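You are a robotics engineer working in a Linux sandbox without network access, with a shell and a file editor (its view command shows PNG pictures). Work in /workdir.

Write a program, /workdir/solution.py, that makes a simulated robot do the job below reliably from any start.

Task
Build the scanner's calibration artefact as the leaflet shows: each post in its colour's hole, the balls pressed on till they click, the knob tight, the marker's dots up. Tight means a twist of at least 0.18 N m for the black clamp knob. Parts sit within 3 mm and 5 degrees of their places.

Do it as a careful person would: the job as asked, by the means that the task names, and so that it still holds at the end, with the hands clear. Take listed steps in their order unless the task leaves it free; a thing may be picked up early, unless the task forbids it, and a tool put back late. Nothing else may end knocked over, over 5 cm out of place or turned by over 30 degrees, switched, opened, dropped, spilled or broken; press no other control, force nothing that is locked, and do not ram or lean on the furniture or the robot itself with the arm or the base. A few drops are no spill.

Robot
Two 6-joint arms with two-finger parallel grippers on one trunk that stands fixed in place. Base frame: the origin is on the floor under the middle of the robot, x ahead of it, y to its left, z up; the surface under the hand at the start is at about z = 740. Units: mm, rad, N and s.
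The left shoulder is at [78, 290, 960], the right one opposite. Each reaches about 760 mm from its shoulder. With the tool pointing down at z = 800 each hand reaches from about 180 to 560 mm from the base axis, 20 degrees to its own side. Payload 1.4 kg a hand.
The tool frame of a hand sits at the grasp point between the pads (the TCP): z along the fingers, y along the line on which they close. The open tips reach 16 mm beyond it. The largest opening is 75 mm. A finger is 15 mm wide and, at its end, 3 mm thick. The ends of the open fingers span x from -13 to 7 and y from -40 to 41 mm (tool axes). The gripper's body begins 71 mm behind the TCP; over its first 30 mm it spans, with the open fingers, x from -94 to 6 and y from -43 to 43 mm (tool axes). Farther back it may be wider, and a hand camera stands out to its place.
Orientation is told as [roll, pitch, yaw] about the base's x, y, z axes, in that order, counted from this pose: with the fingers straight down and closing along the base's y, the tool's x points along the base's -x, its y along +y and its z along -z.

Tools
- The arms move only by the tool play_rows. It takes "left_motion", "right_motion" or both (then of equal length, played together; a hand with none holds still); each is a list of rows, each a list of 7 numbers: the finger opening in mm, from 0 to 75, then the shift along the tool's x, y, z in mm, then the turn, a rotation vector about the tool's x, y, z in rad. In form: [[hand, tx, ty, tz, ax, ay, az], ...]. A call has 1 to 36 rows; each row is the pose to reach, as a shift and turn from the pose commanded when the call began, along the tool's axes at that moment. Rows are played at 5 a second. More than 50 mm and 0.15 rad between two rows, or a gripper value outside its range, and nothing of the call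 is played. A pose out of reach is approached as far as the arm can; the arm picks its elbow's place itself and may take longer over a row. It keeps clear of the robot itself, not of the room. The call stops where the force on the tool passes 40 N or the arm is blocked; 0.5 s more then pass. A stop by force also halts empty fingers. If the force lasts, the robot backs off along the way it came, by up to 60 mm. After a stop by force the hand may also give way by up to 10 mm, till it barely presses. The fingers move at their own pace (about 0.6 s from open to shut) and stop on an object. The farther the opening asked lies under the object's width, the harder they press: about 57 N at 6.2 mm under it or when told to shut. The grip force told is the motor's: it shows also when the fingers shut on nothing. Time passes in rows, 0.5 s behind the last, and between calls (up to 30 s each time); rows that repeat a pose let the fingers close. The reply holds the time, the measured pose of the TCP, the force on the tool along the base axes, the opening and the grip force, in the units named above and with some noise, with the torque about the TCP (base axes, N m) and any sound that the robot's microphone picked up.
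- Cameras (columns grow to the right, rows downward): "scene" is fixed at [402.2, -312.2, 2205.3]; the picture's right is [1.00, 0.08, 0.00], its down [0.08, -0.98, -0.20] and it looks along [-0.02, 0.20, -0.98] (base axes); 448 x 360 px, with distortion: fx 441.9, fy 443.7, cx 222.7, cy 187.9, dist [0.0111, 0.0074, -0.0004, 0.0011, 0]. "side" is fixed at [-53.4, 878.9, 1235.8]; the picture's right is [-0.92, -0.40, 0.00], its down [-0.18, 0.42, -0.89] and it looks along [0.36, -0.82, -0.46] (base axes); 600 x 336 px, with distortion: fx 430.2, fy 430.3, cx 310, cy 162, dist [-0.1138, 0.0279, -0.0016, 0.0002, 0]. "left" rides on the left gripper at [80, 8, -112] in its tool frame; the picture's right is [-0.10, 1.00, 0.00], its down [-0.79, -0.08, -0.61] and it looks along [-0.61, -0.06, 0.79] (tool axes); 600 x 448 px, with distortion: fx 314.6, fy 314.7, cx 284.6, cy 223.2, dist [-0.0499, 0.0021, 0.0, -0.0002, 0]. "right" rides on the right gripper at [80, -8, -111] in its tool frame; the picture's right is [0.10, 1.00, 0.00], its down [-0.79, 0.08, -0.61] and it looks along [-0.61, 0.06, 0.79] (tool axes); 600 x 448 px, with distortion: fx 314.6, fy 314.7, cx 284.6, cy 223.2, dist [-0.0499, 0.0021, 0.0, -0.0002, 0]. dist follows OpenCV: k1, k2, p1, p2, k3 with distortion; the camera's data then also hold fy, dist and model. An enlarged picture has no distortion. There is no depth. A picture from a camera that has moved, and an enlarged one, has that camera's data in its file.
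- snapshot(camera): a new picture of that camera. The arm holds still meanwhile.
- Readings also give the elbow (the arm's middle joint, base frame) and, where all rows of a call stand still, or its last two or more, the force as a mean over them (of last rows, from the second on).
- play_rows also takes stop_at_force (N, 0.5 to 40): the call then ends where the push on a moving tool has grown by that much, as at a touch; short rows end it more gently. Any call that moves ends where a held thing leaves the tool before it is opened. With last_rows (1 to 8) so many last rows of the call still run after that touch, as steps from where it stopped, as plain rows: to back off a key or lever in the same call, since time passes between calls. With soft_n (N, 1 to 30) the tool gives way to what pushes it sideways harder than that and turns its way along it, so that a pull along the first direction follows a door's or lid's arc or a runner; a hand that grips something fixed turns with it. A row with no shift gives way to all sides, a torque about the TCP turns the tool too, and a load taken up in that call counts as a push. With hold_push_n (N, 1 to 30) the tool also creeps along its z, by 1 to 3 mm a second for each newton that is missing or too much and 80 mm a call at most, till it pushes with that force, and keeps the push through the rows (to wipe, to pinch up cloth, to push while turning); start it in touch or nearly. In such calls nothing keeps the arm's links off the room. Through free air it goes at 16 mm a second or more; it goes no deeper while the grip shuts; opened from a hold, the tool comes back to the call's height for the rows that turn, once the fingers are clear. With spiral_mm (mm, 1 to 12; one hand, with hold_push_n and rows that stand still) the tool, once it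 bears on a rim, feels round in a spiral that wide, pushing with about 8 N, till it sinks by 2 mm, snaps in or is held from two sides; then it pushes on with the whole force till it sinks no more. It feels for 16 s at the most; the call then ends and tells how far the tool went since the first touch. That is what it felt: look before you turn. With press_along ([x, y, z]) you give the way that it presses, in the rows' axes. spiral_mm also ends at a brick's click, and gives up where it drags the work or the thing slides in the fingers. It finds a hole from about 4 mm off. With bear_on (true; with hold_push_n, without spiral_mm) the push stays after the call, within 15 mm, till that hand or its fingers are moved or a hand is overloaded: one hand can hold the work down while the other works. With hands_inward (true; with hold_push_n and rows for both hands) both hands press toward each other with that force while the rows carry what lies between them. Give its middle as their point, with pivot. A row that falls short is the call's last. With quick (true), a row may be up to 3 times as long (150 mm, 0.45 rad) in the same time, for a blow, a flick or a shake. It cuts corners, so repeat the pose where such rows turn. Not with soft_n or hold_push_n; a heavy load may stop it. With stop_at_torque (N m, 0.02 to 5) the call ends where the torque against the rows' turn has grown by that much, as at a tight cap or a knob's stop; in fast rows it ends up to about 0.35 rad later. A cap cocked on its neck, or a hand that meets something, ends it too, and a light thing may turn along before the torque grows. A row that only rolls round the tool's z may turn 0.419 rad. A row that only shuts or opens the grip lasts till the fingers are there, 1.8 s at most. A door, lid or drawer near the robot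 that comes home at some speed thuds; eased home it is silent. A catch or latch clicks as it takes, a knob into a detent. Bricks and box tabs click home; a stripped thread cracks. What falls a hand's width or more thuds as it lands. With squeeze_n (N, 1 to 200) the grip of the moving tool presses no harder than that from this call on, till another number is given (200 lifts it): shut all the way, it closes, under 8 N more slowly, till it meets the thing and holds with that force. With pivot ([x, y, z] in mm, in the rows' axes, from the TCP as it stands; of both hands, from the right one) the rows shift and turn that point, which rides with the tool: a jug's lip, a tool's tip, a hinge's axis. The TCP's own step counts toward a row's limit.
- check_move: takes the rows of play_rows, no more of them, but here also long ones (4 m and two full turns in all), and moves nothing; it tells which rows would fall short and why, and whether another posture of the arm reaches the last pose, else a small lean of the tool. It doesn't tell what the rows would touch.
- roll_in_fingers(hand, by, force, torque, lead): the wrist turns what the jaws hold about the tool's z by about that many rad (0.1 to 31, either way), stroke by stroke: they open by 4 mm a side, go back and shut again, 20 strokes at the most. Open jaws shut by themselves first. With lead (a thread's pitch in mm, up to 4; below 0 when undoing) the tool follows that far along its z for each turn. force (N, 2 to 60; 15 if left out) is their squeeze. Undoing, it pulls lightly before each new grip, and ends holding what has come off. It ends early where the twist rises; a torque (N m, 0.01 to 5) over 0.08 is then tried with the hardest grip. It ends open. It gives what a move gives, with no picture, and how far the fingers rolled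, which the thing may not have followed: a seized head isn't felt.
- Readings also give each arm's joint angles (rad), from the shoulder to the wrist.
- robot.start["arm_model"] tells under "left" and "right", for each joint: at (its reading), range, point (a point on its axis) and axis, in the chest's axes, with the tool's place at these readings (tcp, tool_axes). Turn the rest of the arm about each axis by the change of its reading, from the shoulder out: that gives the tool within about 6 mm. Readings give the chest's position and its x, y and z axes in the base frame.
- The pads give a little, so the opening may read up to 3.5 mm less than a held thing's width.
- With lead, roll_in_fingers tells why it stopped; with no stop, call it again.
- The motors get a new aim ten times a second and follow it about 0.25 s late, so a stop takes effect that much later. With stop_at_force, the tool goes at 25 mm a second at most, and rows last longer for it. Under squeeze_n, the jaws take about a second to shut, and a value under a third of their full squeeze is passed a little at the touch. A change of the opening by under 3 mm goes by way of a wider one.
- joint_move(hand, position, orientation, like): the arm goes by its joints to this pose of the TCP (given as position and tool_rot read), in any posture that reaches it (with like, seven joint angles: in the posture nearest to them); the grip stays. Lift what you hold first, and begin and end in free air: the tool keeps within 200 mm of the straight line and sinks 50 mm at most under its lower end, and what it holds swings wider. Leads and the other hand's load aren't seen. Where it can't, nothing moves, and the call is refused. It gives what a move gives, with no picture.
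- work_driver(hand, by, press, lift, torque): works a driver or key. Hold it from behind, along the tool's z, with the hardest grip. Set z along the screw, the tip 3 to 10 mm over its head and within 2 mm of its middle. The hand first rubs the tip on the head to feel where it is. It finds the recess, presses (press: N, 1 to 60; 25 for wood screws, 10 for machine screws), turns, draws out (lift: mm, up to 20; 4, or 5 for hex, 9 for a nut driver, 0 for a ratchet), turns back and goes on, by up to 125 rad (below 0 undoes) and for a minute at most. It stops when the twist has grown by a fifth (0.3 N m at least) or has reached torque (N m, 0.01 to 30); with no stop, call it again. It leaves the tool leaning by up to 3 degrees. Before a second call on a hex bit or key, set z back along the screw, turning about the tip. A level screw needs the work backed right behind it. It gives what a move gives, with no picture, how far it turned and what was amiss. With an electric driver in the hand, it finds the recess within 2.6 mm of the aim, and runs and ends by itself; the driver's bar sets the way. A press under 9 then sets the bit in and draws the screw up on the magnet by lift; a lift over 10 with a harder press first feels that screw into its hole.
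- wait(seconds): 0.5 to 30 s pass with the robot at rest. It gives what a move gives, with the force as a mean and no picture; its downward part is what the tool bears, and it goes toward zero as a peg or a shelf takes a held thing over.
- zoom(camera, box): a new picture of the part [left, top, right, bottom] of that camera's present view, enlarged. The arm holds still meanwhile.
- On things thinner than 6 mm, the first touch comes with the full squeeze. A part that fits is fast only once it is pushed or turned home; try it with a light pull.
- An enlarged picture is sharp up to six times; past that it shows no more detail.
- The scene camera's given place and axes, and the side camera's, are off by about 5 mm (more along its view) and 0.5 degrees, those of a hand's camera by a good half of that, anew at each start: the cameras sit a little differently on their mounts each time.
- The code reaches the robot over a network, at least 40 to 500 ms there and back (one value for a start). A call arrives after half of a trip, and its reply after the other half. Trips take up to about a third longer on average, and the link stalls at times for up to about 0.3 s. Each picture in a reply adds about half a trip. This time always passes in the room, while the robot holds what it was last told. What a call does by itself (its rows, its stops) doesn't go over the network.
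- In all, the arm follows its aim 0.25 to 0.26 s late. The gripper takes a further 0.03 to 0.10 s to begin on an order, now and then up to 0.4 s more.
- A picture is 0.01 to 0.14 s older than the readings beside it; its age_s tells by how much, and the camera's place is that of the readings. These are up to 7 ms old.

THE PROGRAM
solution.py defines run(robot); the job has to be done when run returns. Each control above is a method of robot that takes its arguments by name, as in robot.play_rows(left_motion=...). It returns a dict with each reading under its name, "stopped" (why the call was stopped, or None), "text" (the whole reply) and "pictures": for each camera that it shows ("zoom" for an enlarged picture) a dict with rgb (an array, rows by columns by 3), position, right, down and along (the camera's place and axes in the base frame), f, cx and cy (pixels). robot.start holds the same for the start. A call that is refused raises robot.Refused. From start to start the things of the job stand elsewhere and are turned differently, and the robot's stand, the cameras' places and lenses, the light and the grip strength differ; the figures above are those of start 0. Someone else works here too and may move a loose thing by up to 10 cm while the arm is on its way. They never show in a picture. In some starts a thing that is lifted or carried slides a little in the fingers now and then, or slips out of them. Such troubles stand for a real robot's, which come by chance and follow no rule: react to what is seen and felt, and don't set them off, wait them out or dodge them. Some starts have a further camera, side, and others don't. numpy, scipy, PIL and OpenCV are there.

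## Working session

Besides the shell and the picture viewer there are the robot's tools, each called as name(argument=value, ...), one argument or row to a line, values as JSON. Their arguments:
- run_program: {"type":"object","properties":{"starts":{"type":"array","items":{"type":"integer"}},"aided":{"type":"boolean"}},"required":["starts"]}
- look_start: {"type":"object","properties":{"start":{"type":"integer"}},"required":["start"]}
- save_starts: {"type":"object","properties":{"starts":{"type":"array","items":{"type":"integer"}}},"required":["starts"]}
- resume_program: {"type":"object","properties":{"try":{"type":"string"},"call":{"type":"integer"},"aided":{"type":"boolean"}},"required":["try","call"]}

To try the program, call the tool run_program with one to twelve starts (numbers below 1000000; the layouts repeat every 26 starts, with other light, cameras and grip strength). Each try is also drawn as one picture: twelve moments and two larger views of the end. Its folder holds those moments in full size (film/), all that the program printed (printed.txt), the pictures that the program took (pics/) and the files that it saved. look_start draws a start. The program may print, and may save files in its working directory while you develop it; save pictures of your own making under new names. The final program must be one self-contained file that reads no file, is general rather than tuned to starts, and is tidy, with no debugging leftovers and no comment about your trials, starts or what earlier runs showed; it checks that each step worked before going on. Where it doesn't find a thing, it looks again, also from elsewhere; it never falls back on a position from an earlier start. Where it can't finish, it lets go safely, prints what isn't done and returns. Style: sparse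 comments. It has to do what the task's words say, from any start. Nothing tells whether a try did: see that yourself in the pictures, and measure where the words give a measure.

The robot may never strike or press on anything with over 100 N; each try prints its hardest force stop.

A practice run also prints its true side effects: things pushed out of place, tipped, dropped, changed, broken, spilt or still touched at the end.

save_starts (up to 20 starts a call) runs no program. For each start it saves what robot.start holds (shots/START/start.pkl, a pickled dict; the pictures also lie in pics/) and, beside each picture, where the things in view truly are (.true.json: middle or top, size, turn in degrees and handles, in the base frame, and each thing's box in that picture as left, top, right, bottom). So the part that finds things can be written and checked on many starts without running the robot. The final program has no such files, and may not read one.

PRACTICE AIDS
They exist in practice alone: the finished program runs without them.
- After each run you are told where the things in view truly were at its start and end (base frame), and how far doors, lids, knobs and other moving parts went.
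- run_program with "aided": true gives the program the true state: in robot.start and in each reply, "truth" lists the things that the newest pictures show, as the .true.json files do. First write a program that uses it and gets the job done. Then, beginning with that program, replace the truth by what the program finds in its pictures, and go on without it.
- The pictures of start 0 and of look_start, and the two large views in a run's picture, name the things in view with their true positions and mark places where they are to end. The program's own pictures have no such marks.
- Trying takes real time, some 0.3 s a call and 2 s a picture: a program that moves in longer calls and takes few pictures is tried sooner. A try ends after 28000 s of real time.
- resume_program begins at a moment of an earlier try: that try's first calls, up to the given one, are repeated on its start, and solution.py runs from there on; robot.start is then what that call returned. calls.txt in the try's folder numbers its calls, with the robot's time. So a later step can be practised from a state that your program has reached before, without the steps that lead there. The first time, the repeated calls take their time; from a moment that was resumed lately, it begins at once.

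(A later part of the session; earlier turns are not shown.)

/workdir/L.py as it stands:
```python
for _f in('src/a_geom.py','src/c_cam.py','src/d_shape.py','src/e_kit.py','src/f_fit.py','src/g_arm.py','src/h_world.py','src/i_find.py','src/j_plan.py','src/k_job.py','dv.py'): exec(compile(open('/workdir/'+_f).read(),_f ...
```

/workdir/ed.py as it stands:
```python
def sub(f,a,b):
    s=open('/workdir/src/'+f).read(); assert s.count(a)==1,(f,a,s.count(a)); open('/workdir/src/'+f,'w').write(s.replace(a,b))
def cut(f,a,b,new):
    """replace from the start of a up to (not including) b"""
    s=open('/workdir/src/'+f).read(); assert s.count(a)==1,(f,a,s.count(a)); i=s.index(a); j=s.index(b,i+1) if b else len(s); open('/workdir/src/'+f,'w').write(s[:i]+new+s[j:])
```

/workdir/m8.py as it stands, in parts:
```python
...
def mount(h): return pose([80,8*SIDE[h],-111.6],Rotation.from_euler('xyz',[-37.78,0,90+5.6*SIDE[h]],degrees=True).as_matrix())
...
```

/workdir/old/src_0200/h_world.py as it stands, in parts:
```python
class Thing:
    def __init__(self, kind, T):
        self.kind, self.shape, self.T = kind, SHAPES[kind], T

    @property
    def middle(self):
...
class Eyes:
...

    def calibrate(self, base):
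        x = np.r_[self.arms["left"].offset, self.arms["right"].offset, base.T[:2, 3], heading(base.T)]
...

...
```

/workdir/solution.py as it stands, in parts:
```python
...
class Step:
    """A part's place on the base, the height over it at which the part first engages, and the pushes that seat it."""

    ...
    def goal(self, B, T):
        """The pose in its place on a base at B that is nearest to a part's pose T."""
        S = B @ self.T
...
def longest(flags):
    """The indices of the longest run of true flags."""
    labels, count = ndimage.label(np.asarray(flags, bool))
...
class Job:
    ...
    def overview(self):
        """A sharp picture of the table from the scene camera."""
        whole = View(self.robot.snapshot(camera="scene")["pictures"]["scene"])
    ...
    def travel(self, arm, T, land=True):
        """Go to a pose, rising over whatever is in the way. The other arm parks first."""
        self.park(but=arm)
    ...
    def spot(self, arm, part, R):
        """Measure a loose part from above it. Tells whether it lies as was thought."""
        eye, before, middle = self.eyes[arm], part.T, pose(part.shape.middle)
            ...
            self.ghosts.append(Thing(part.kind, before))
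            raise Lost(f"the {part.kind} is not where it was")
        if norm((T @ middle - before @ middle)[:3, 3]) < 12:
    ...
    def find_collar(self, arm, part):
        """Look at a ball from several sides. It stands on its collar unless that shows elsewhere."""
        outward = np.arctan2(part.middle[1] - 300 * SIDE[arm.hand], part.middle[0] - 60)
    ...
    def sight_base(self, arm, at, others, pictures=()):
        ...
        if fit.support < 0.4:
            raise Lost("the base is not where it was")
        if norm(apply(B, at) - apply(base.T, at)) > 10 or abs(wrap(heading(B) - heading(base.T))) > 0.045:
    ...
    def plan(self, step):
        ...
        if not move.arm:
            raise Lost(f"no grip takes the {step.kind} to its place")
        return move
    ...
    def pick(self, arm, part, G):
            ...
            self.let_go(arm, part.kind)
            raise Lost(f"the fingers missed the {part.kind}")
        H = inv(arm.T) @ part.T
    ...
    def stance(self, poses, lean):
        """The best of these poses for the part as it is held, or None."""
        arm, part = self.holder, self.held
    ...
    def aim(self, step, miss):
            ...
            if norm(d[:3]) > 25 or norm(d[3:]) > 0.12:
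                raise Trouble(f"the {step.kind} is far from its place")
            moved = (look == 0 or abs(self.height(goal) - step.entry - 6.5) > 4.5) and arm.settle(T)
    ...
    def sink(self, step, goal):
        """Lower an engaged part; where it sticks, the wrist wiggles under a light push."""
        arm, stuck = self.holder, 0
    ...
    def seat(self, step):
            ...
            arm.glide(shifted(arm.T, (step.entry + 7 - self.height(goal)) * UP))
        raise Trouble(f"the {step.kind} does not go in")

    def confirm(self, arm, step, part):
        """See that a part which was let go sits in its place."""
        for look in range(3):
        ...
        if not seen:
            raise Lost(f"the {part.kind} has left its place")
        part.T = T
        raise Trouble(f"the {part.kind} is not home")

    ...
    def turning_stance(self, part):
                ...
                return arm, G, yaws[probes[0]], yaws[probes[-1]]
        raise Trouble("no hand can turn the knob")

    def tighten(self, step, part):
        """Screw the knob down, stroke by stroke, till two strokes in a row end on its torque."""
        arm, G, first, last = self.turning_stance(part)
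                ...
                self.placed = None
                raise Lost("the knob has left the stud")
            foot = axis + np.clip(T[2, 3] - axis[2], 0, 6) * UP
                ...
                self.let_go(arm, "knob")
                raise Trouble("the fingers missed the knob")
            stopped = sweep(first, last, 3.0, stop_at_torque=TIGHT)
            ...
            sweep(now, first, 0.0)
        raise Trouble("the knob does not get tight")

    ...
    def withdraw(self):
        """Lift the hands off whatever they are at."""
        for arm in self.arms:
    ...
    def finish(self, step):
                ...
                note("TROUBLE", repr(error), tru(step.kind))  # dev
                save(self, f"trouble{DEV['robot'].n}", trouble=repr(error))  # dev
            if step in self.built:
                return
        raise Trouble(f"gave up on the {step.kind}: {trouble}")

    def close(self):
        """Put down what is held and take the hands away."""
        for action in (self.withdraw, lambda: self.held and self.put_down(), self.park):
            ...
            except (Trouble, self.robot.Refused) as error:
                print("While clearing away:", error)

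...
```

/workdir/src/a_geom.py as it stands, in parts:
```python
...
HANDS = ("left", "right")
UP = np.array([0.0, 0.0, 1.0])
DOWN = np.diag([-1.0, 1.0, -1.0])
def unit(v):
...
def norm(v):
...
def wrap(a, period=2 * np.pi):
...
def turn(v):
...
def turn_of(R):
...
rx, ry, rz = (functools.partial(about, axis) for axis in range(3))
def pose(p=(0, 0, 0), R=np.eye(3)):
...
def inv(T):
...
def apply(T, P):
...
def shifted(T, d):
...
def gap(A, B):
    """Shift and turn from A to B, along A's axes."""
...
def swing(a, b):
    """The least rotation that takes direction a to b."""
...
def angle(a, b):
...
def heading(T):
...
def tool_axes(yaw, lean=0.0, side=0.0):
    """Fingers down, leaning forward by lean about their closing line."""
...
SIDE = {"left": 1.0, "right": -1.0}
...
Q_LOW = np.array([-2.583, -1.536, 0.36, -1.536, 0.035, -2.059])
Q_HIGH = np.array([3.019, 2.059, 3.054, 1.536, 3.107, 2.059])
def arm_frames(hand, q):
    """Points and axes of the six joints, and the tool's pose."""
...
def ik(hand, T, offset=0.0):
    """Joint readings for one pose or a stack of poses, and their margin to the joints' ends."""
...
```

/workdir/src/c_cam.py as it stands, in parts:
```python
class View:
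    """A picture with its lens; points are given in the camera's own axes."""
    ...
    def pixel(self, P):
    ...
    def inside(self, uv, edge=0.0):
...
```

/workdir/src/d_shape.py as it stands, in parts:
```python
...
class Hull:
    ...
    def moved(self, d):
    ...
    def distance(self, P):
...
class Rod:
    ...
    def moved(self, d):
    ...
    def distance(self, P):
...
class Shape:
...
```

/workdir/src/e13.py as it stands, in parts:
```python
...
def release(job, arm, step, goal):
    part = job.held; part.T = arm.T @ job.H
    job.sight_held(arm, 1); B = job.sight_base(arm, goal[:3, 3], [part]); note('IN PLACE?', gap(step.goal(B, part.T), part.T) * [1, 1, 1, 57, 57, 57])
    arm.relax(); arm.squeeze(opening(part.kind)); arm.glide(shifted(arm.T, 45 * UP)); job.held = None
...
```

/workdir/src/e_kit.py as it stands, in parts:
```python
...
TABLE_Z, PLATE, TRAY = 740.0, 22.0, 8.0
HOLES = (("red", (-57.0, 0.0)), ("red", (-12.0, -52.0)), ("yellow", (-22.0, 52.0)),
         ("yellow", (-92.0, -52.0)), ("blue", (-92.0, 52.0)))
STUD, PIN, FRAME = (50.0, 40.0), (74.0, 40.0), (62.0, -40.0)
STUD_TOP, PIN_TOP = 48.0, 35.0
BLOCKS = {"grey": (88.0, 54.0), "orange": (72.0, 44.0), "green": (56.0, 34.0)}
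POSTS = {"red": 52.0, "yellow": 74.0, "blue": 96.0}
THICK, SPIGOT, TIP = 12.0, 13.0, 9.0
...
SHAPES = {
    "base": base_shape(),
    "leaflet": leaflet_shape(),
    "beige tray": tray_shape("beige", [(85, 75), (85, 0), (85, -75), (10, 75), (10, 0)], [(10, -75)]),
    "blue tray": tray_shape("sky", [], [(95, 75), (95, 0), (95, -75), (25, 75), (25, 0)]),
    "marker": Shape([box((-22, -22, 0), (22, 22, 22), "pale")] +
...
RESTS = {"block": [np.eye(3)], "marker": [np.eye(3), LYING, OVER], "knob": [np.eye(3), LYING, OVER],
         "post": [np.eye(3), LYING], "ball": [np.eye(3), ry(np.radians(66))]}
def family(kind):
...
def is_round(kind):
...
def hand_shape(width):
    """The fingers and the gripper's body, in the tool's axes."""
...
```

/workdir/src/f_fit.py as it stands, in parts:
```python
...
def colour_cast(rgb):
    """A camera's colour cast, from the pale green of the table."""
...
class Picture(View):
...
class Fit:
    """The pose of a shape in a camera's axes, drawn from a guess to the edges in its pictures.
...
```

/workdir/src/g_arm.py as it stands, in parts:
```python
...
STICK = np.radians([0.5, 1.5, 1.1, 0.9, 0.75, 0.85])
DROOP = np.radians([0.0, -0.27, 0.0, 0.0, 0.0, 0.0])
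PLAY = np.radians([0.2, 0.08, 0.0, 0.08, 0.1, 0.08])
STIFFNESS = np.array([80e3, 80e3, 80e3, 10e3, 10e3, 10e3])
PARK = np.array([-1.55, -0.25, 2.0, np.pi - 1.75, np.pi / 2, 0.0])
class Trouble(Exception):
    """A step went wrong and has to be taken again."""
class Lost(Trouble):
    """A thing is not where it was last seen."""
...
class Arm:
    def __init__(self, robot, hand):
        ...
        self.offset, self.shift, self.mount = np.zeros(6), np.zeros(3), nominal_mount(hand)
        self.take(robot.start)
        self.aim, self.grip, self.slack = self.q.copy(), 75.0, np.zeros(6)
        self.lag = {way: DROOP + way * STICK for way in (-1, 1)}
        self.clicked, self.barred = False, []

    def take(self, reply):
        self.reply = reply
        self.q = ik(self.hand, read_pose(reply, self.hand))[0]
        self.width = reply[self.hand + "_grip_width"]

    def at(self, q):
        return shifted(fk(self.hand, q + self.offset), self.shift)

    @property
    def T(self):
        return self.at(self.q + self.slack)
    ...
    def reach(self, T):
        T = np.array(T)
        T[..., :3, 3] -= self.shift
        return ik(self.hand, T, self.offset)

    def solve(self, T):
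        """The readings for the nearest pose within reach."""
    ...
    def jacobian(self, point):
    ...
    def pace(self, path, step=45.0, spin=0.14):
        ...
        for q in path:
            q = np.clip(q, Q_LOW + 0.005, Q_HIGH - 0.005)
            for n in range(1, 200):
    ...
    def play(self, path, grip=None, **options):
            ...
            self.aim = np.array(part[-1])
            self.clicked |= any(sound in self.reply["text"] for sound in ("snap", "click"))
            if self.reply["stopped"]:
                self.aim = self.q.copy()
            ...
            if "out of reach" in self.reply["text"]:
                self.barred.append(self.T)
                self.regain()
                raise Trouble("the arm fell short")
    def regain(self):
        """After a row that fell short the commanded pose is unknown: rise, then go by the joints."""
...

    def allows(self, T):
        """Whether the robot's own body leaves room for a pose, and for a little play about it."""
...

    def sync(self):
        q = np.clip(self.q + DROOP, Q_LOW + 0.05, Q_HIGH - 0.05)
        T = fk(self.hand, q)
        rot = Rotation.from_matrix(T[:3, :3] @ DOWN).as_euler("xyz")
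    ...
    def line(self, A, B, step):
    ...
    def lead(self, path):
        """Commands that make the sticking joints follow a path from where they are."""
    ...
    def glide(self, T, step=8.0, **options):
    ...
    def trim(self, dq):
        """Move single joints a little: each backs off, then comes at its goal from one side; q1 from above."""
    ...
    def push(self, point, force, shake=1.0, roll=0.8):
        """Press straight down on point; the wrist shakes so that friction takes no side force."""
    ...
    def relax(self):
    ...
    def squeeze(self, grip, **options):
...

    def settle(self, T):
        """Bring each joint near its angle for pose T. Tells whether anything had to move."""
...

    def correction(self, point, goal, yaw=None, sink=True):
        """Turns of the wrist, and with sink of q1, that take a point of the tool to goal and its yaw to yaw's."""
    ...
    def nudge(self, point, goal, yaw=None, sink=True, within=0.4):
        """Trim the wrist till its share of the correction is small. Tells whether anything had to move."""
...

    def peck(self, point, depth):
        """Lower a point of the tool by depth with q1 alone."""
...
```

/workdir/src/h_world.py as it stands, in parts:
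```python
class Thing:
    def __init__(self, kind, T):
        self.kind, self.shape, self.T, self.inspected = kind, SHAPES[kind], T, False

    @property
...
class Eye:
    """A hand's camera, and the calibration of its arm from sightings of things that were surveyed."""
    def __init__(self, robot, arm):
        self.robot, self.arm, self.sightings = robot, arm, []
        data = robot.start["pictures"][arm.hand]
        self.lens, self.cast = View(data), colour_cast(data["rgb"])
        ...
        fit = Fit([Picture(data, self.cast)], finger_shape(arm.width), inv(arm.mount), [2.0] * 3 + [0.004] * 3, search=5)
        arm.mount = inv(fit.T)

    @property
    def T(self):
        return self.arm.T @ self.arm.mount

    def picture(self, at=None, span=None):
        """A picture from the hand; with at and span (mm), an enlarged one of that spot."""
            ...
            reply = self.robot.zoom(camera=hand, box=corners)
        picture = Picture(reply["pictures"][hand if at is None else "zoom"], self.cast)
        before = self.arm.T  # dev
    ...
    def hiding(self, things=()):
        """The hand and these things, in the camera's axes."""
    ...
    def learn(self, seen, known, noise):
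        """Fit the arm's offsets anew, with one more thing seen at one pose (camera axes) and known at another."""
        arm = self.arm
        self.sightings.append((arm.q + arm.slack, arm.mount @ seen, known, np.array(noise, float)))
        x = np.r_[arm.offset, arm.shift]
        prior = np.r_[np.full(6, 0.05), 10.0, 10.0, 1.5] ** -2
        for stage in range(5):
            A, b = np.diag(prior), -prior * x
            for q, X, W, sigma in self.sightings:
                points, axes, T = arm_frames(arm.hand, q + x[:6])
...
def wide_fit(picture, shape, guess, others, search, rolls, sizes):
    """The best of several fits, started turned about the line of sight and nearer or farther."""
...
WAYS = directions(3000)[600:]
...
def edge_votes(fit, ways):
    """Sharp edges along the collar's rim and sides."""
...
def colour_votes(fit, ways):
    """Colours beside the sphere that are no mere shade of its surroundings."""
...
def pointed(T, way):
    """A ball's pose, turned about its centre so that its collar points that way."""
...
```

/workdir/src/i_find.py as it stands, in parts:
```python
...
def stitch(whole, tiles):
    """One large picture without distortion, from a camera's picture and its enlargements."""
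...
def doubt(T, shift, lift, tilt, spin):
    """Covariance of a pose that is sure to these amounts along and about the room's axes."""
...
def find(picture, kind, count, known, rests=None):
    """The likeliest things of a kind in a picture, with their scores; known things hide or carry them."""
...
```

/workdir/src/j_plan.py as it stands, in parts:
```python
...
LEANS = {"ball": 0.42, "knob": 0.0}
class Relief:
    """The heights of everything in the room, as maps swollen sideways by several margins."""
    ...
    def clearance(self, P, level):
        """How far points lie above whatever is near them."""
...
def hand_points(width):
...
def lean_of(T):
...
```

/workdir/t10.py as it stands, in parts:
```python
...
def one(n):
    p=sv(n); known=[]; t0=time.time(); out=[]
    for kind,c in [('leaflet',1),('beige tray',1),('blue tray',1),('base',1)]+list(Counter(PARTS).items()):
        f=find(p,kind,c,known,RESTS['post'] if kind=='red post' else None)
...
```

```bash
cd /workdir && python3 - <<'E'
exec(open('/workdir/ed.py').read())
G='g_arm.py'
sub(G,'''        self.take(robot.start)
        self.aim, self.grip, self.slack = self.q.copy(), 75.0, np.zeros(6)
        self.lag = {way: DROOP + way * STICK for way in (-1, 1)}
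        self.clicked, self.barred = False, []

    def take(self, reply):
        self.reply = reply
''','''        self.clicked, self.barred = False, []
        self.take(robot.start)
        self.aim, self.grip, self.slack = self.q.copy(), 75.0, np.zeros(6)
        self.lag = {way: DROOP + way * STICK for way in (-1, 1)}

    def listen(self, reply):
        self.clicked |= any(sound in reply.get("text", "") for sound in ("snap", "click")) and "heard" in reply["text"]

    def take(self, reply):
        self.reply = reply
        self.listen(reply)
''')
sub(G,'''        T = np.array(T)
        T[..., :3, 3] -= self.shift
        return ik(self.hand, T, self.offset)''','''        return ik(self.hand, shifted(T, -self.shift), self.offset)''')
sub(G,'q = np.clip(q, Q_LOW + 0.005, Q_HIGH - 0.005)','q = np.clip(q, Q_LOW + 0.02, Q_HIGH - 0.02)')
sub(G,'''            self.clicked |= any(sound in self.reply["text"] for sound in ("snap", "click"))
''','')
sub(G,'''                self.barred.append(self.T)
                self.regain()''','''                note("SHORT", np.degrees(self.q), body_room(self.hand, np.array(part), round(self.grip)).min())  # dev
                self.barred.append(self.at(path[-1]))
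                self.regain()''')
cut(G,'    def allows(self, T):','    def sync(self):','')
sub(G,'''        q = np.clip(self.q + DROOP, Q_LOW + 0.05, Q_HIGH - 0.05)
''','''        self.aim = self.q + DROOP
        q = np.clip(self.aim, Q_LOW + 0.05, Q_HIGH - 0.05)
''')
cut(G,'    def settle(self, T):','    def correction(','''    def settle(self, q):
        """Bring each joint but q1 near its angle."""
        for _ in range(4):
            dq = q - self.q - self.slack
            dq *= np.abs(dq) > SETTLED
            if not dq.any():
                break
            self.trim(dq)

''')
sub(G,'STIFFNESS =','SETTLED = np.radians([0.3, 99.0, 0.6, 0.7, 0.6, 0.6])\nSTIFFNESS =')
cut(G,'    def peck(self, point, depth):',None,'''    def dip(self, point, depth):
        """Lower a point of the tool by depth with q1 alone, or raise it."""
        way, first = int(np.sign(depth) or 1), self.q + DROOP
        dq = depth / abs(self.jacobian(apply(self.T, point))[2, 1])
        return self.play([first + np.eye(6)[1] * (0.8 * way * STICK if k == 0 else self.lag[way] - DROOP + k * dq)
                          for k in (0, 0.25, 0.5, 0.75, 1, 1)])

    def close_in(self, T, turned):
        """Bring the open fingers to T without any backing off, and to its yaw if turned. Tells how far off they stay."""
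        for n in range(5):
            dq, size = self.correction((0, 0, 0), T[:3, 3], T if turned else None, sink=False)
            if n < 3 and (abs(self.at(self.q + self.slack + dq)[2, 3] - T[2, 3]) > 2.2 or size.max() > 8):
                self.glide(T)
            elif size.max() > 1.4:
                path = self.lead([self.q + k * dq * (size > 1) for k in (0.5, 1, 1)])
                self.play(path)
            else:
                break
        return norm(self.T[:3, 3] - T[:3, 3])
''')
H='h_world.py'
sub(H,'''        picture = Picture(reply["pictures"][hand''','''        self.arm.listen(reply)
        picture = Picture(reply["pictures"][hand''')
sub(H,'''        self.sightings.append((arm.q + arm.slack, arm.mount @ seen, known, np.array(noise, float)))
        x = np.r_[arm.offset, arm.shift]
        prior = np.r_[np.full(6, 0.05), 10.0, 10.0, 1.5] ** -2
        for stage in range(5):
            A, b = np.diag(prior), -prior * x
''','''        self.sightings = [s for s in self.sightings if np.abs(s[0] - arm.q).max() > 0.12 or s[3][3] != noise[3]]
        self.sightings.append((arm.q + arm.slack, arm.mount @ seen, known, np.array(noise, float)))
        x = np.r_[arm.offset, arm.shift]
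        for stage in range(5):
            A, b = self.prior, -self.prior @ x
''')
sub(H,'''        arm.mount = inv(fit.T)
''','''        arm.mount = inv(fit.T)
        # The offsets are small, and with the arm's shift they leave the fingers about right in the middle of the table.
        points, axes, T = arm_frames(arm.hand, ik(arm.hand, pose([380, 170 * SIDE[arm.hand], 800], DOWN))[0])
        errors = np.eye(9)
        errors[6:, :6] = np.cross(axes, T[:3, 3] - points).T
        self.prior = errors.T @ np.diag(np.array([0.01, 0.01, 0.01, 0.06, 0.03, 0.05, 14, 12, 5]) ** -2) @ errors
''')
sub(H,'''        self.kind, self.shape, self.T, self.inspected = kind, SHAPES[kind], T, False
''','''        self.kind, self.shape, self.T = kind, SHAPES[kind], T
        self.inspected, self.set_aside = False, False
''')
E
cat > src/k_job.py <<'E'


class Step:
    """A part's place on the base, the height over it at which the part first engages, and the pushes that seat it."""

    def __init__(self, kind, place, entry, forces, mate=None):
        self.kind, self.T, self.entry, self.forces = kind, pose(place), entry, forces
        self.mate = np.array([*(mate or place[:2]), place[2]])

    def goal(self, B, T):
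        """The pose in its place on a base at B that is nearest to a part's pose T."""
        S = B @ self.T
        if is_round(self.kind):
            return pose(S[:3, 3], swing(T[:3, 2], S[:3, 2]) @ T[:3, :3])
        return max(S @ symmetries(self.kind), key=lambda C: C[:3, 0] @ T[:3, 0])

    def engaged(self, goal, T):
        d = gap(goal, T)
        return norm(d[:2]) < 6 and d[2] < self.entry - 3.5 and norm(d[3:]) < 0.25

    def holds(self, goal, T, camera):
        """Whether a part seen at T sits at its goal; a camera judges distance less well than direction."""
        middle = SHAPES[self.kind].middle
        d, sight = apply(T, middle) - apply(goal, middle), unit(apply(T, middle) - camera[:3, 3])
        across, along, tilt = TOLERANCES[family(self.kind)]
        return norm(np.cross(d, sight)) < across and abs(d @ sight) < along and norm(gap(goal, T)[3:]) < tilt


STEPS = ([Step(colour + " block", (62, 40, i * THICK), STUD_TOP - i * THICK, [5], STUD) for i, colour in enumerate(BLOCKS)] +
         [Step("knob", (*STUD, 3 * THICK), STUD_TOP - 3 * THICK, [4]), Step("marker", (*FRAME, 0), 7, [6])] +
         [Step(colour + " post", (*at, -SPIGOT), SPIGOT, [6, 14]) for colour, at in HOLES] +
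         [Step("ball", (*at, POSTS[colour] - SPIGOT - TIP), TIP, [6, 10, 14, 17]) for colour, at in HOLES])
TOLERANCES = {"block": (2.2, 4.5, 0.06), "marker": (2.6, 4.5, 0.07), "knob": (2.6, 8, 9), "post": (2.4, 8, 0.13), "ball": (5, 9, 9)}
ENOUGH = {"block": 0.44, "marker": 0.35, "knob": 0.25, "post": 0.35, "ball": 0.35}
TIGHT = 0.35
MISSES = [np.zeros(3)] * 3 + [rz(2.4 * k) @ [0.8 + 0.15 * k, 0, 0] for k in range(7)]


def longest(flags):
    """The indices of the longest run of true flags."""
    labels, count = ndimage.label(np.asarray(flags, bool))
    return max((np.flatnonzero(labels == k + 1) for k in range(count)), key=len, default=np.zeros(0, int))


def outward(arm, point):
    return np.arctan2(point[1] - 300 * SIDE[arm.hand], point[0] - 60)


def squared(kind, H):
    """A part's pose in the tool's axes once the pads have centred it and set it straight."""
    middle, R = SHAPES[kind].middle, H[:3, :3]
    if not is_round(kind):
        side = R[:, np.abs(R[1]).argmax()]
        R = swing(side, side * [0, 1, 0]) @ R
    elif kind != "ball":
        R = swing(R[:, 2], R[:, 2] * [1, 0, 1]) @ R
    return pose(apply(H, middle) * [1, 0, 1] - R @ middle, R)


class Job:
    def __init__(self, robot):
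        self.robot = robot
        self.arms = [Arm(robot, hand) for hand in HANDS]
        self.eyes = {arm: Eye(robot, arm) for arm in self.arms}
        self.base, self.fixed, self.loose, self.built, self.ghosts = None, [], [], [], []
        self.held, self.holder, self.H, self.source, self.placed = None, None, None, None, None
        self.plain, self.depth = 0.0, collections.defaultdict(float)

    def assembly(self, steps=None):
        """The base with what is built on it, or with the parts of these steps."""
        thing = Thing("base", self.base.T)
        thing.shape = Shape(thing.shape.solids + [solid.moved(step.T[:3, 3]) for step in steps or self.built
                                                  for solid in SHAPES[step.kind].solids])
        return thing

    def things(self, but=None, steps=None):
        return self.fixed + [self.assembly(steps)] + [t for t in self.loose if t is not but and t is not self.held]

    # Survey and calibration

    def overview(self):
        """A sharp picture of the table from the scene camera."""
        whole = View(self.robot.snapshot(camera="scene")["pictures"]["scene"])
        table = np.array(list(itertools.product(np.arange(150, 750, 15), np.arange(-660, 650, 15), [750])))
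        uv = whole.pixel(apply(inv(whole.T), table))
        uv = uv[whole.inside(uv)]
        size = whole.size * whole.f[0] / (whole.T[2, 3] - TABLE_Z)
        counts = np.ceil((np.ptp(uv, axis=0) - 4) / (size - 4)).astype(int)
        tiles = []
        for corner in itertools.product(*map(np.linspace, uv.min(0), uv.max(0) - size, counts)):
            if ((uv >= np.add(corner, 2)) & (uv <= corner + size - 2)).all(1).any():
                corners = [int(v) for v in (*corner, *(corner + size + 1))]
                tiles.append(View(self.robot.zoom(camera="scene", box=corners)["pictures"]["zoom"]))
        return Picture(stitch(whole, tiles), colour_cast(whole.rgb))

    def survey(self):
        picture = self.overview()
        self.fixed, self.loose = [], [t for t in (self.held, self.placed) if t]
        for kind in ("leaflet", "beige tray", "blue tray"):
            self.fixed.append(find(picture, kind, 1, self.fixed)[0][1])
        self.base = find(picture, "base", 1, self.fixed)[0][1]
        wanted = collections.Counter(step.kind for step in STEPS if step not in self.built)
        for kind, count in (wanted - collections.Counter(t.kind for t in self.loose)).items():
            self.loose += [thing for score, thing in self.likeliest(picture, kind, count) if score > 0.27]

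    def search(self, kind):
        """Look for a part with every camera that can see the table, and take the likeliest find."""
        self.park()
        found = self.likeliest(self.overview(), kind, 1)
        for arm, yaw, (far, lean) in itertools.product(self.arms, (0.5, -0.45), ((240, 0.0), (390, 0.35))):
            yaw *= SIDE[arm.hand]
            self.travel(arm, pose([60, 300 * SIDE[arm.hand], 1010] + rz(yaw) @ [far, 0, 0], tool_axes(yaw, lean)), land=False)
            hand = Thing(kind, arm.T)
            hand.shape = hand_shape(round(arm.width))
            found += self.likeliest(self.eyes[arm].picture(), kind, 1, [hand])
            if max(f[0] for f in found) > 0.45:
                break
        self.loose.append(max(found, key=lambda f: f[0])[1])

    def likeliest(self, picture, kind, count, hiding=()):
        """Parts of a kind in a picture, with their scores; those that a hand has looked for in vain score less."""
        rests = RESTS[family(kind)][:1 if kind == "ball" else None]
        found = []
        for score, thing in find(picture, kind, count, [*self.things(), *hiding], rests):
            misses = sum(t.kind == kind and norm(t.middle - thing.middle) < 14 for t in self.ghosts)
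            found.append((score * 0.6 ** misses, thing))
        found.sort(key=lambda f: -f[0])
        note("found", kind, [(round(s, 2), t.middle.round().tolist(), round(t.T[2, 2])) for s, t in found[:count + 1]])  # dev
        return found[:count]

    def calibrate(self, arm):
        eye, middle = self.eyes[arm], self.base.T[:3, 3]
        for yaw, lean in ((0, 0.15), (0.9, 0.35), (-0.9, 0.35)):
            self.travel(arm, pose(middle, tool_axes(outward(arm, middle) + yaw, lean)) @ pose([45, 0, -150]), land=False)
            picture, base = eye.picture(), self.assembly()
            fit = wide_fit(picture, base.shape, inv(picture.T) @ base.T, eye.hiding(), 45,
                           np.radians([-8, -4, 0, 4, 8]), (0.94, 1, 1.06))
            note("calibrate", arm.hand, fit.support)  # dev
            if fit.support > 0.5:
                eye.learn(fit.T, base.T, [0.7] * 3 + [0.003] * 3)
        note("offsets", np.degrees(arm.offset), arm.shift)  # dev
        return len(eye.sightings) > 1

    # Moving

    def travel(self, arm, T, land=True):
        """Go to a pose, rising over whatever is in the way. The other arm parks first."""
        self.park(but=arm)
        if arm.parked:
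            self.move(arm, arm.at(np.r_[min(arm.solve(T)[0], 0), PARK[1:]]), False)
        self.move(arm, T, land)

    def park(self, but=None):
        for arm in self.arms:
            if arm is not but and not arm.parked:
                self.move(arm, arm.at(np.r_[min(arm.q[0], 0), PARK[1:]]), False)
                self.move(arm, arm.at(PARK), False)

    def move(self, arm, T, land):
        relief, goal, width = Relief(self.things()), arm.solve(T), round(max(arm.grip, arm.width))
        points, room = hand_points(width)
        if self.held and self.holder is arm:
            load = apply(self.H, self.held.shape.skin)
            points, room = np.vstack([points, load]), np.r_[room, np.zeros(len(load))]
        count = 2 + int(np.abs((goal - arm.q) * [550, 450, 300, 250, 250, 250]).max() / 36)
        poses = arm.at(np.linspace(arm.q, goal, count))
        rise = (22 + room - relief.clearance(apply(poses, points), 3)).max(1).clip(0)
        over = shifted(poses, ndimage.maximum_filter1d(rise, 5)[:, None] * UP)
        path = arm.line(poses[0], over[0], 25)
        for S in over:
            away = arm.solve(shifted(S, np.arange(0, 121, 10)[:, None] * (rz(outward(arm, S[:3, 3])) @ [1, 0, 0.7])))
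            path.append(away[np.argmax(body_room(arm.hand, away, width) > 6)])
        stopped = arm.play(path + path[-1:] * 2)
        if land and not stopped and norm(arm.T[:3, 3] - T[:3, 3]) > 9:
            stopped = arm.glide(T, 14)
        if stopped:
            raise Trouble(stopped)

    # Looking

    def near(self, part):
        return [t for t in self.things(part) if norm(t.middle - part.middle) < t.shape.reach + 160]

    def views(self, arm, part, R):
        """Take the hand to poses from which it sees a part: first with its axes about R, then from other sides."""
        relief, count, lean = Relief(self.things()), 0, lean_of(R)
        leans = np.clip(lean, -0.2, 0.45) + np.array([0, 0.15, 0.3, -0.2, 0.45, 0.6])
        for yaw in (0, 0.9, -0.9, 0.5, -0.5, 1.5, -1.5, 0.25, -0.25):
            poses = pose(part.middle + 15 * UP, rz(yaw) @ R @ ry(lean - leans)) @ pose([15, 0, -50])
            able = np.isfinite(stance_cost(arm, relief, poses, round(arm.grip), care=0.5))
            if count < 3 and (able.any() or not yaw):
                self.travel(arm, poses[able.argmax() if able.any() else np.abs(leans - lean).argmin()], land=False)
                count += 1
                yield count

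    def sight(self, arm, part, search, tilt=0.02):
        """A fit of a part to a new picture."""
        eye = self.eyes[arm]
        picture = eye.picture(part.middle, 2 * (part.shape.reach + search) + 12)
        others, middle = eye.hiding(self.near(part)), pose(part.middle)

        def attempt(T):
            for reach in (search, 0):
                sigma = doubt(T, search / 2, min(search / 4, 5), tilt, 0.1)
                fit = Fit([picture], part.shape, inv(eye.T) @ T, sigma, others, reach)
                T = eye.T @ fit.T
            return fit

        fit = attempt(part.T)
        if tilt > 0.05 and fit.support < ENOUGH[family(part.kind)] + 0.15:
            starts = [middle @ pose(R=turn(v)) @ inv(middle) @ part.T for v in 0.14 * np.vstack([np.eye(3), -np.eye(3)])]
            fit = max([fit] + [attempt(T) for T in starts], key=lambda f: f.support)
        T = eye.T @ fit.T  # dev
        note("sight", part.kind, fit.support, T[:3, 3] - part.T[:3, 3], np.degrees(turn_of(T @ inv(part.T))))  # dev
        return fit

    def spot(self, arm, part, R):
        """Measure a loose part from above it. Tells whether it lies as was thought."""
        eye, before, middle = self.eyes[arm], part.T, pose(part.shape.middle)
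        steady = part.kind == "ball" or is_round(part.kind) and before[2, 2] > 0.99
        for _ in self.views(arm, part, R):
            fit = self.sight(arm, part, 22, 0.012 if steady else 0.1)
            if fit.support > ENOUGH[family(part.kind)]:
                break
        else:
            self.ghosts.append(Thing(part.kind, before))
            raise Lost(f"the {part.kind} is not where it was")
        if norm((eye.T @ fit.T @ middle - before @ middle)[:3, 3]) < 16:
            eye.learn(fit.T @ middle, before @ middle, [3, 3, 2, 9, 9, 9])
        part.T = eye.T @ fit.T
        if part.kind == "ball" and not part.inspected:
            self.find_collar(arm, part)
        part.inspected = True
        d = gap(before @ middle, part.T @ middle)
        return norm(d[:3]) < 8 and norm(d[3:5 if is_round(part.kind) else 6]) < 0.08

    def find_collar(self, arm, part):
        """Look at a ball from several sides. It stands on its collar unless that shows elsewhere."""
        votes = np.zeros(len(WAYS))
        for _ in self.views(arm, part, tool_axes(outward(arm, part.middle), 0.35)):
            fit = self.sight(arm, part, 8, 0.012)
            ways = WAYS @ self.eyes[arm].T[:3, :3]
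            if fit.support > ENOUGH["ball"]:
                votes += edge_votes(fit, ways) + colour_votes(fit, ways)
            note("collar", votes.max(), WAYS[votes.argmax()], [t for t in tru("ball") if norm(t[0] - part.middle) < 30])  # dev
        part.T = pointed(part.T, WAYS[votes.argmax()] if votes.max() > 22 else -UP)

    def check_hold(self):
        if self.held and abs(self.holder.width - part_width(self.held.kind)) > 5:
            kind, self.held = self.held.kind, None
            raise Lost(f"the {kind} has slipped out")

    def sight_held(self, slack, picture=None, seated=False, spin=0.0):
        """Measure the held part's pose in the fingers; slack is how far it may have slid, spin how far turned."""
        self.check_hold()
        arm, part, eye = self.holder, self.held, self.eyes[self.holder]
        picture = picture or eye.picture(apply(arm.T @ self.H, part.shape.middle), 2 * part.shape.reach + 30)
        R, others = np.kron(np.eye(2), self.H[:3, :3]), eye.hiding([self.assembly()] * seated)
        # The fit misjudges the part's distance by depth, which is learnt from touches.
        error = -self.depth[family(part.kind)] * unit(apply(self.H, part.shape.middle) - arm.mount[:3, 3])

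        def attempt(H, slack):
            sigma = np.r_[slack, 0.5, slack, np.maximum([slack / 200, slack / 40, slack / 200], spin)]
            return Fit([picture], part.shape, inv(arm.mount) @ H, R.T @ np.diag(sigma ** 2) @ R, others, slack)

        fit, needed = attempt(shifted(self.H, error), slack), ENOUGH[family(part.kind)]
        if not seated and fit.support < max(0.8 * self.plain, needed):
            wide = max((attempt(arm.mount @ attempt(pose(R=ry(a)) @ self.H, 10).T, 3) for a in np.radians(np.arange(-30, 31, 10))),
                       key=lambda f: f.support)
            fit = wide if wide.support > max(1.2 * fit.support, 0.9 * needed) else fit
        H = shifted(arm.mount @ fit.T, -error)
        note("held", fit.support, gap(self.H, H) * [1, 1, 1, 57, 57, 57])  # dev
        self.H, part.T = H, arm.T @ H
        self.plain = self.plain if seated else fit.support

    def sight_base(self, arm, at, others, pictures=()):
        """The base's pose as this hand sees it, measured around a point of it. The arm's calibration may change."""
        eye, base = self.eyes[arm], self.assembly()
        pictures, others = [eye.picture(), *pictures], eye.hiding(others)
        base.shape.middle = at
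        fit = Fit(pictures, base.shape, inv(eye.T) @ base.T, [3] * 3 + [0.012] * 3, others, 8)
        if fit.support < 0.45:
            wide = wide_fit(pictures[0], base.shape, inv(eye.T) @ base.T, others, 45, np.radians([-8, -4, 0, 4, 8]), [1])
            wide = Fit(pictures, base.shape, wide.T, [3] * 3 + [0.012] * 3, others)
            fit = wide if wide.support > fit.support + 0.03 else fit
        B = eye.T @ fit.T
        note("base", fit.support, gap(base.T, B) * [1, 1, 1, 57, 57, 57])  # dev
        if fit.support < 0.36:
            raise Lost("the base is not where it was")
        if norm(apply(B, at) - apply(base.T, at)) > 12 or abs(wrap(heading(B) - heading(base.T))) > 0.06:
            self.base.T = pose([*B[:2, 3], base.T[2, 3]], rz(heading(B)))
        else:
            eye.learn(fit.T, base.T, [1.0] * 3 + [0.004] * 3)
        return eye.T @ fit.T

    def sight_placed(self, arm, step, part, tilt):
        """A part that stands free at its place: whether it is seen, its pose, and its goal."""
        fit = self.sight(arm, part, 5, tilt)
        B = self.sight_base(arm, step.mate, [part])
        T = self.eyes[arm].T @ fit.T
        note("PLACED", fit.support, gap(step.goal(B, T), T) * [1, 1, 1, 57, 57, 57])  # dev
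        return fit.support > 0.7 * ENOUGH[family(part.kind)], T, step.goal(B, T)

    # Choosing

    def plan(self, step, parts, enough, **options):
        """The cheapest first move for any of these parts, with less to spare only where nothing else goes."""
        for care, rests in itertools.product((1.0, 0.5, 0.0, -0.6), (False, True)):
            moves = []
            for part in parts:
                relief = Relief(self.things(part))
                spots = free_spots(part.kind, self.things(), relief) if rests else []
                moves.append(plan(self.arms, relief, part, self.base.T @ step.T, spots, enough, care, **options))
            move = min(moves, key=lambda m: m.cost)
            if move.cost < (np.inf if rests else enough):
                break
        note("plan", step.kind, care, move.cost, move.arm and move.arm.hand, move.target is None, move.arm and (move.part.middle.round(), round(57 * lean_of(move.part.T @ move.grip))))  # dev
        return move if move.arm else None

    def make_way(self, step):
        """A move that takes a later part out from where this step's part would shut it in, if there is one."""
        for part in self.loose:
            last = max((s for s in STEPS if s.kind == part.kind), key=STEPS.index)
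            if last is not step and not part.set_aside and norm(part.middle - self.base.T[:3, 3]) < 300:
                now, then = (Rest(self.arms, Relief(self.things(part, steps)), part.kind, part.T, 1.0).cost.min()
                             for steps in (self.built, self.built + [step]))
                if then > now + 5:
                    later = Relief(self.things(part, STEPS[:STEPS.index(last)]))
                    move = self.plan(last, [part], 10, direct=False, later=later)
                    if move:
                        return move
        return None

    def choose(self, step, enough):
        """The next move; where there is none, the parts get a closer look, and a lying ball is just carried clear."""
        if not any(part.kind == step.kind for part in self.loose):
            self.search(step.kind)
        parts = [part for part in self.loose if part.kind == step.kind]
        move = self.make_way(step) or self.plan(step, parts, enough)
        for part in parts:
            if not move and not part.inspected:
                arm = self.arms[int(part.middle[1] < 0)]
                self.spot(arm, part, tool_axes(outward(arm, part.middle), 0.3))
                move = self.plan(step, [part], enough)
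            if not move and part.kind == "ball":
                part.T = pointed(part.T, -UP)
                move = self.plan(step, [part], enough, direct=False)
        if not move:
            raise Lost(f"no grip takes the {step.kind} to its place")
        return move

    def stance(self, poses, lean=0.25, care=0.3):
        """The best of these poses for the part as it is held, or None."""
        kind = self.held.kind
        poses = (np.reshape(poses, (-1, 1, 4, 4)) @ symmetries(kind)).reshape(-1, 4, 4)
        cost = stance_cost(self.holder, Relief(self.things()), poses @ inv(self.H), opening(kind, care), lean, care)
        return poses[cost.argmin()] if np.isfinite(cost).any() else None

    # Handling

    def fetch(self, step, enough):
        """Shut a hand on the part that is to move next."""
        for _ in range(6):
            move = self.choose(step, enough)
            move.arm.grip = move.width
            if self.spot(move.arm, move.part, (move.part.T @ move.grip)[:3, :3]):
                break
        arm, part, T = move.arm, move.part, move.part.T @ move.grip
        part.inspected, part.set_aside = False, move.target is not None
        tips = apply(T, hand_shape(move.width).skin)[:, 2].min()
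        hover = shifted(T, (apply(part.T, part.shape.skin)[:, 2].max() - tips + 20) * UP)
        self.travel(arm, hover)
        arm.settle(arm.solve(hover))
        stopped = arm.glide(shifted(T, 1.0 * UP))
        fit = self.sight(arm, part, 6)
        if stopped or fit.support < 0.55 * ENOUGH[family(part.kind)]:
            arm.barred.append(T)
            raise Lost(f"the {part.kind} is not between the fingers")
        part.T = self.eyes[arm].T @ fit.T
        T = part.T @ move.grip
        off = arm.close_in(T, not is_round(part.kind))
        if off < 8:
            arm.squeeze(0.0)
        note("shut", arm.width, gap(T, arm.T) * [1, 1, 1, 57, 57, 57])  # dev
        if abs(arm.width - part_width(part.kind)) > 4.5:
            arm.barred.append(T)
            raise Trouble(f"the fingers missed the {part.kind}")
        self.held, self.holder, self.source, self.plain = part, arm, part.T, 0.0
        self.H = squared(part.kind, inv(arm.T) @ part.T)
        return move

    def lift(self):
        lying = self.held.kind == "ball" and self.held.T[2, 2] < 0.9
        self.holder.glide(shifted(self.holder.T, 35 * UP))
        self.sight_held(3, spin=0.1 * lying)

    def let_go(self, arm, kind):
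        arm.relax()
        arm.squeeze(opening(kind, 0.6))
        self.held = None
        arm.glide(shifted(arm.T, 45 * UP))

    def rest_for(self, target):
        """Where to rest the held part: at target or nearly, else anywhere free, else where it came from."""
        part, choices = self.held, []
        if target is not None:
            middle, closing = pose(apply(target, part.shape.middle)), (target @ inv(self.H))[:3, 1]
            choices = [[middle @ pose(R=rz(yaw) @ turn(tilt * closing)) @ inv(middle) @ target for yaw in yaws for tilt in tilts]
                       for yaws, tilts in (([0], [0]), ([-0.25, -0.12, 0.12, 0.25], [0]), ([-0.12, 0, 0.12], [-0.06, 0.06]))]
        relief = Relief(self.things())
        spots = free_spots(part.kind, self.things(), relief)
        choices += [rest_poses(part.kind, R, spots, relief) for R in RESTS[family(part.kind)][:2]]
        stances = (self.stance(poses, care=care) for poses in choices if poses for care in (0.3, -0.6))
        return next((T for T in stances if T is not None), self.source)

    def put_down(self, target=None):
        arm, part, T = self.holder, self.held, self.rest_for(target)
        self.travel(arm, shifted(T, 30 * UP) @ inv(self.H))
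        self.sight_held(4)
        arm.settle(arm.solve(shifted(T, 30 * UP) @ inv(self.H)))
        for depth in (3, 8):
            arm.glide(shifted(T, -depth * UP) @ inv(self.H), 4)
            if self.height(T) > -1.5:
                break
        note("put down", T[:3, 3], T[2, 2], target is not None and gap(target, T)[:3], self.height(T))  # dev
        part.T = shifted(T, ((arm.T @ self.H)[:3, 3] - T[:3, 3]) * [1, 1, 0])
        self.let_go(arm, part.kind)

    # Fitting

    def height(self, goal, point=(0, 0, 0)):
        return apply(self.holder.T @ self.H, point)[2] - apply(goal, point)[2]

    def measure(self, step, slack, seated=False):
        """The held part's goal, from a look at both it and the base, and its point that meets the base first."""
        arm, part = self.holder, self.held
        part.T = arm.T @ self.H
        picture = self.eyes[arm].picture(part.middle - (0.3 * part.shape.reach + 4) * UP, 2 * part.shape.reach + 50)
        self.sight_held(slack, picture, seated)
        B = self.sight_base(arm, step.mate + step.entry * UP, [part], [picture])
        part.T = arm.T @ self.H
        goal = step.goal(B, part.T)
        return goal, apply(inv(goal) @ B, step.mate)

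    def aim(self, step, miss):
        """Hover with the held part just over its place, and line it up by sight, so that q1 alone takes it in."""
        arm = self.holder
        for look in range(6):
            goal, tip = self.measure(step, 4 if look == 0 else 1)
            point, gate = apply(self.H, tip), shifted(goal, miss + (step.entry - 1) * UP)
            T = gate @ inv(self.H)
            dq, over = arm.solve(T) - arm.q - arm.slack, self.height(gate, tip)
            note("aim", apply(gate, tip) - apply(arm.T, point), np.degrees(dq))  # dev
            if self.snapped(step):
                break
            if norm(gap(arm.T, T)[:3]) > 55 or norm(gap(arm.T, T)[3:]) > 0.2:
                raise Trouble(f"the {step.kind} is far from its place")
            before = arm.q
            if look < 3 and (np.abs(dq) > SETTLED * [1.5, 1, 1.4, 2.5, 2.5, 3]).any():
                if over < 17:
                    arm.dip(point, over - 23)
                arm.settle(arm.solve(T))
            if not 6.5 < self.height(gate, tip) < 15:
                arm.dip(point, self.height(gate, tip) - 10.5)
            arm.nudge(point, apply(gate, tip), None if is_round(step.kind) else T, within=0.45 + 0.1 * look)
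            if arm.q is before:
                break
        return goal, tip

    def snapped(self, step):
        return step.kind == "ball" and self.holder.clicked

    def touch(self, step):
        """The held part stands on the rim of its place: what a look makes of that height is the error in its distance."""
        goal, tip = self.measure(step, 2)
        level = self.height(goal, tip) - step.entry
        slope = unit(self.eyes[self.holder].T[:3, 3] - self.held.middle)[2]
        note("touch", level, slope, self.depth[family(step.kind)], apply(self.held.T, tip) - apply(goal, tip))  # dev
        if abs(level) < 5:
            depth = self.depth[family(step.kind)] + 0.9 * level * slope / (slope ** 2 + 0.08)
            self.depth[family(step.kind)] = np.clip(depth, -6, 6)
        self.holder.dip(apply(self.H, tip), level - 10)

    def sink(self, step, goal):
        """Lower an engaged part; where it sticks, the wrist wiggles under a light push."""
        arm, stuck = self.holder, 0
        while self.height(goal) > 2.5 and stuck < 4 and not self.snapped(step):
            before = self.height(goal)
            way = min(before + 2, 16)
            arm.glide(shifted(arm.T, -way * UP), 4)
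            if before - self.height(goal) < 0.4 * way - 1:
                stuck += 1
                arm.push(apply(arm.T, self.H[:3, 3]), 5, roll=0.8 if is_round(step.kind) else 1.0 + 0.4 * stuck)
                arm.relax()
            note("sink", self.height(goal), stuck)  # dev
            stuck += 0.3

    def press(self, step, goal):
        """Take an engaged part home. Tells whether it got there."""
        arm = self.holder
        self.sink(step, goal)
        for force in step.forces if self.height(goal) < 7 else ():
            if force == step.forces[0] or not self.snapped(step):
                arm.push(apply(arm.T, self.H[:3, 3]), force, shake=float(force < 14))
                note("pressed", force, self.height(goal))  # dev
        arm.relax()
        if step.kind == "ball":
            return arm.clicked
        goal, _ = self.measure(step, 3, seated=True)
        note("IN PLACE?", gap(goal, self.held.T) * [1, 1, 1, 57, 57, 57], step.holds(goal, self.held.T, self.eyes[arm].T))  # dev
        return step.holds(goal, self.held.T, self.eyes[arm].T)

    def seat(self, step, goal=None):
        """Put the held part in its place, unless it has engaged at goal already; it is still held afterwards."""
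        arm, arm.clicked = self.holder, False
        for miss in MISSES:
            if goal is None:
                goal, tip = self.aim(step, miss)
                if not self.snapped(step):
                    arm.dip(apply(self.H, tip), self.height(goal, tip) - step.entry + 10)
                note("pecked", apply(arm.T @ self.H, tip) - apply(goal, tip) - step.entry * UP)  # dev
                if self.height(goal, tip) > step.entry - min(4.5, 0.55 * step.entry) and not self.snapped(step):
                    self.touch(step)
                    goal = None
                    continue
                arm.relax()
            if step.kind == "knob" or self.press(step, goal):
                return
            arm.glide(shifted(arm.T, (step.entry + 12 - self.height(goal)) * UP))
            goal = None
        arm.barred.append(arm.T)
        raise Trouble(f"the {step.kind} does not go in")

    def confirm(self, arm, step, part):
        """See that a part which was let go sits in its place."""
        for look in range(3):
            if look:
                arm.glide(shifted(arm.T @ pose(R=rz(0.2 * (-1) ** look)), 10 * UP))
            seen, T, goal = self.sight_placed(arm, step, part, 0.04)
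            if seen and step.holds(goal, T, self.eyes[arm].T) and (step.kind != "ball" or arm.clicked):
                return
        self.placed = None
        if not seen:
            raise Lost(f"the {part.kind} has left its place")
        part.T, part.inspected = T, True
        raise Trouble(f"the {part.kind} is not home")

    # The knob

    def turning_stance(self, part):
        """The arm, the grip and the first and last yaw of a long stroke about the stud."""
        relief, yaws = Relief(self.things(part)), np.radians(np.arange(360, -360, -6))
        foot, options = apply(self.base.T, [*STUD, 3 * THICK]), []
        for arm, lean, care in itertools.product(self.arms, np.radians(np.arange(0, 49, 6)), (3.0, 1.4, 0.6)):
            G = pose(18.5 * UP, tool_axes(0, lean)) @ pose([1, 0, -7])
            run = longest(np.isfinite(stance_cost(arm, relief, pose(foot, rz(yaws)) @ G, 50, 0, care)))
            if len(run) > 4:
                options.append((min(len(run), 34) - 14 * lean + 14 * np.log(care), arm, G, yaws[run[0]], yaws[run[-1]]))
        if not options:
            raise Trouble("no hand can turn the knob")
        return max(options, key=lambda o: o[0])[1:]

    def tighten(self, step, part):
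        """Screw the knob down, stroke by stroke, till two strokes in a row end on its torque."""
        arm, G, first, last = self.turning_stance(part)
        note("turning", arm.hand, np.degrees([first, last, np.arccos(-G[2, 2])]))  # dev
        arm.grip, stops, turned = 50, 0, 0.0
        self.travel(arm, pose(part.T[:3, 3] + 40 * UP, rz(first)) @ G)

        def sweep(start, end, sink, **options):
            t = np.linspace(0, 1, 2 + int(abs(end - start) / 0.11))[1:]
            path = arm.lead(arm.solve(pose(foot - sink * t[:, None] * UP, rz(start + t * (end - start))) @ G))
            return arm.play(path + path[-1:], **options)

        while turned < 10 * 2 * np.pi:
            seen, T, goal = self.sight_placed(arm, step, part, 0.01)
            if not seen or norm((T - goal)[:2, 3]) > 7:
                if turned:
                    raise Trouble("the hand has lost sight of the knob")
                self.placed = None
                raise Lost("the knob has left the stud")
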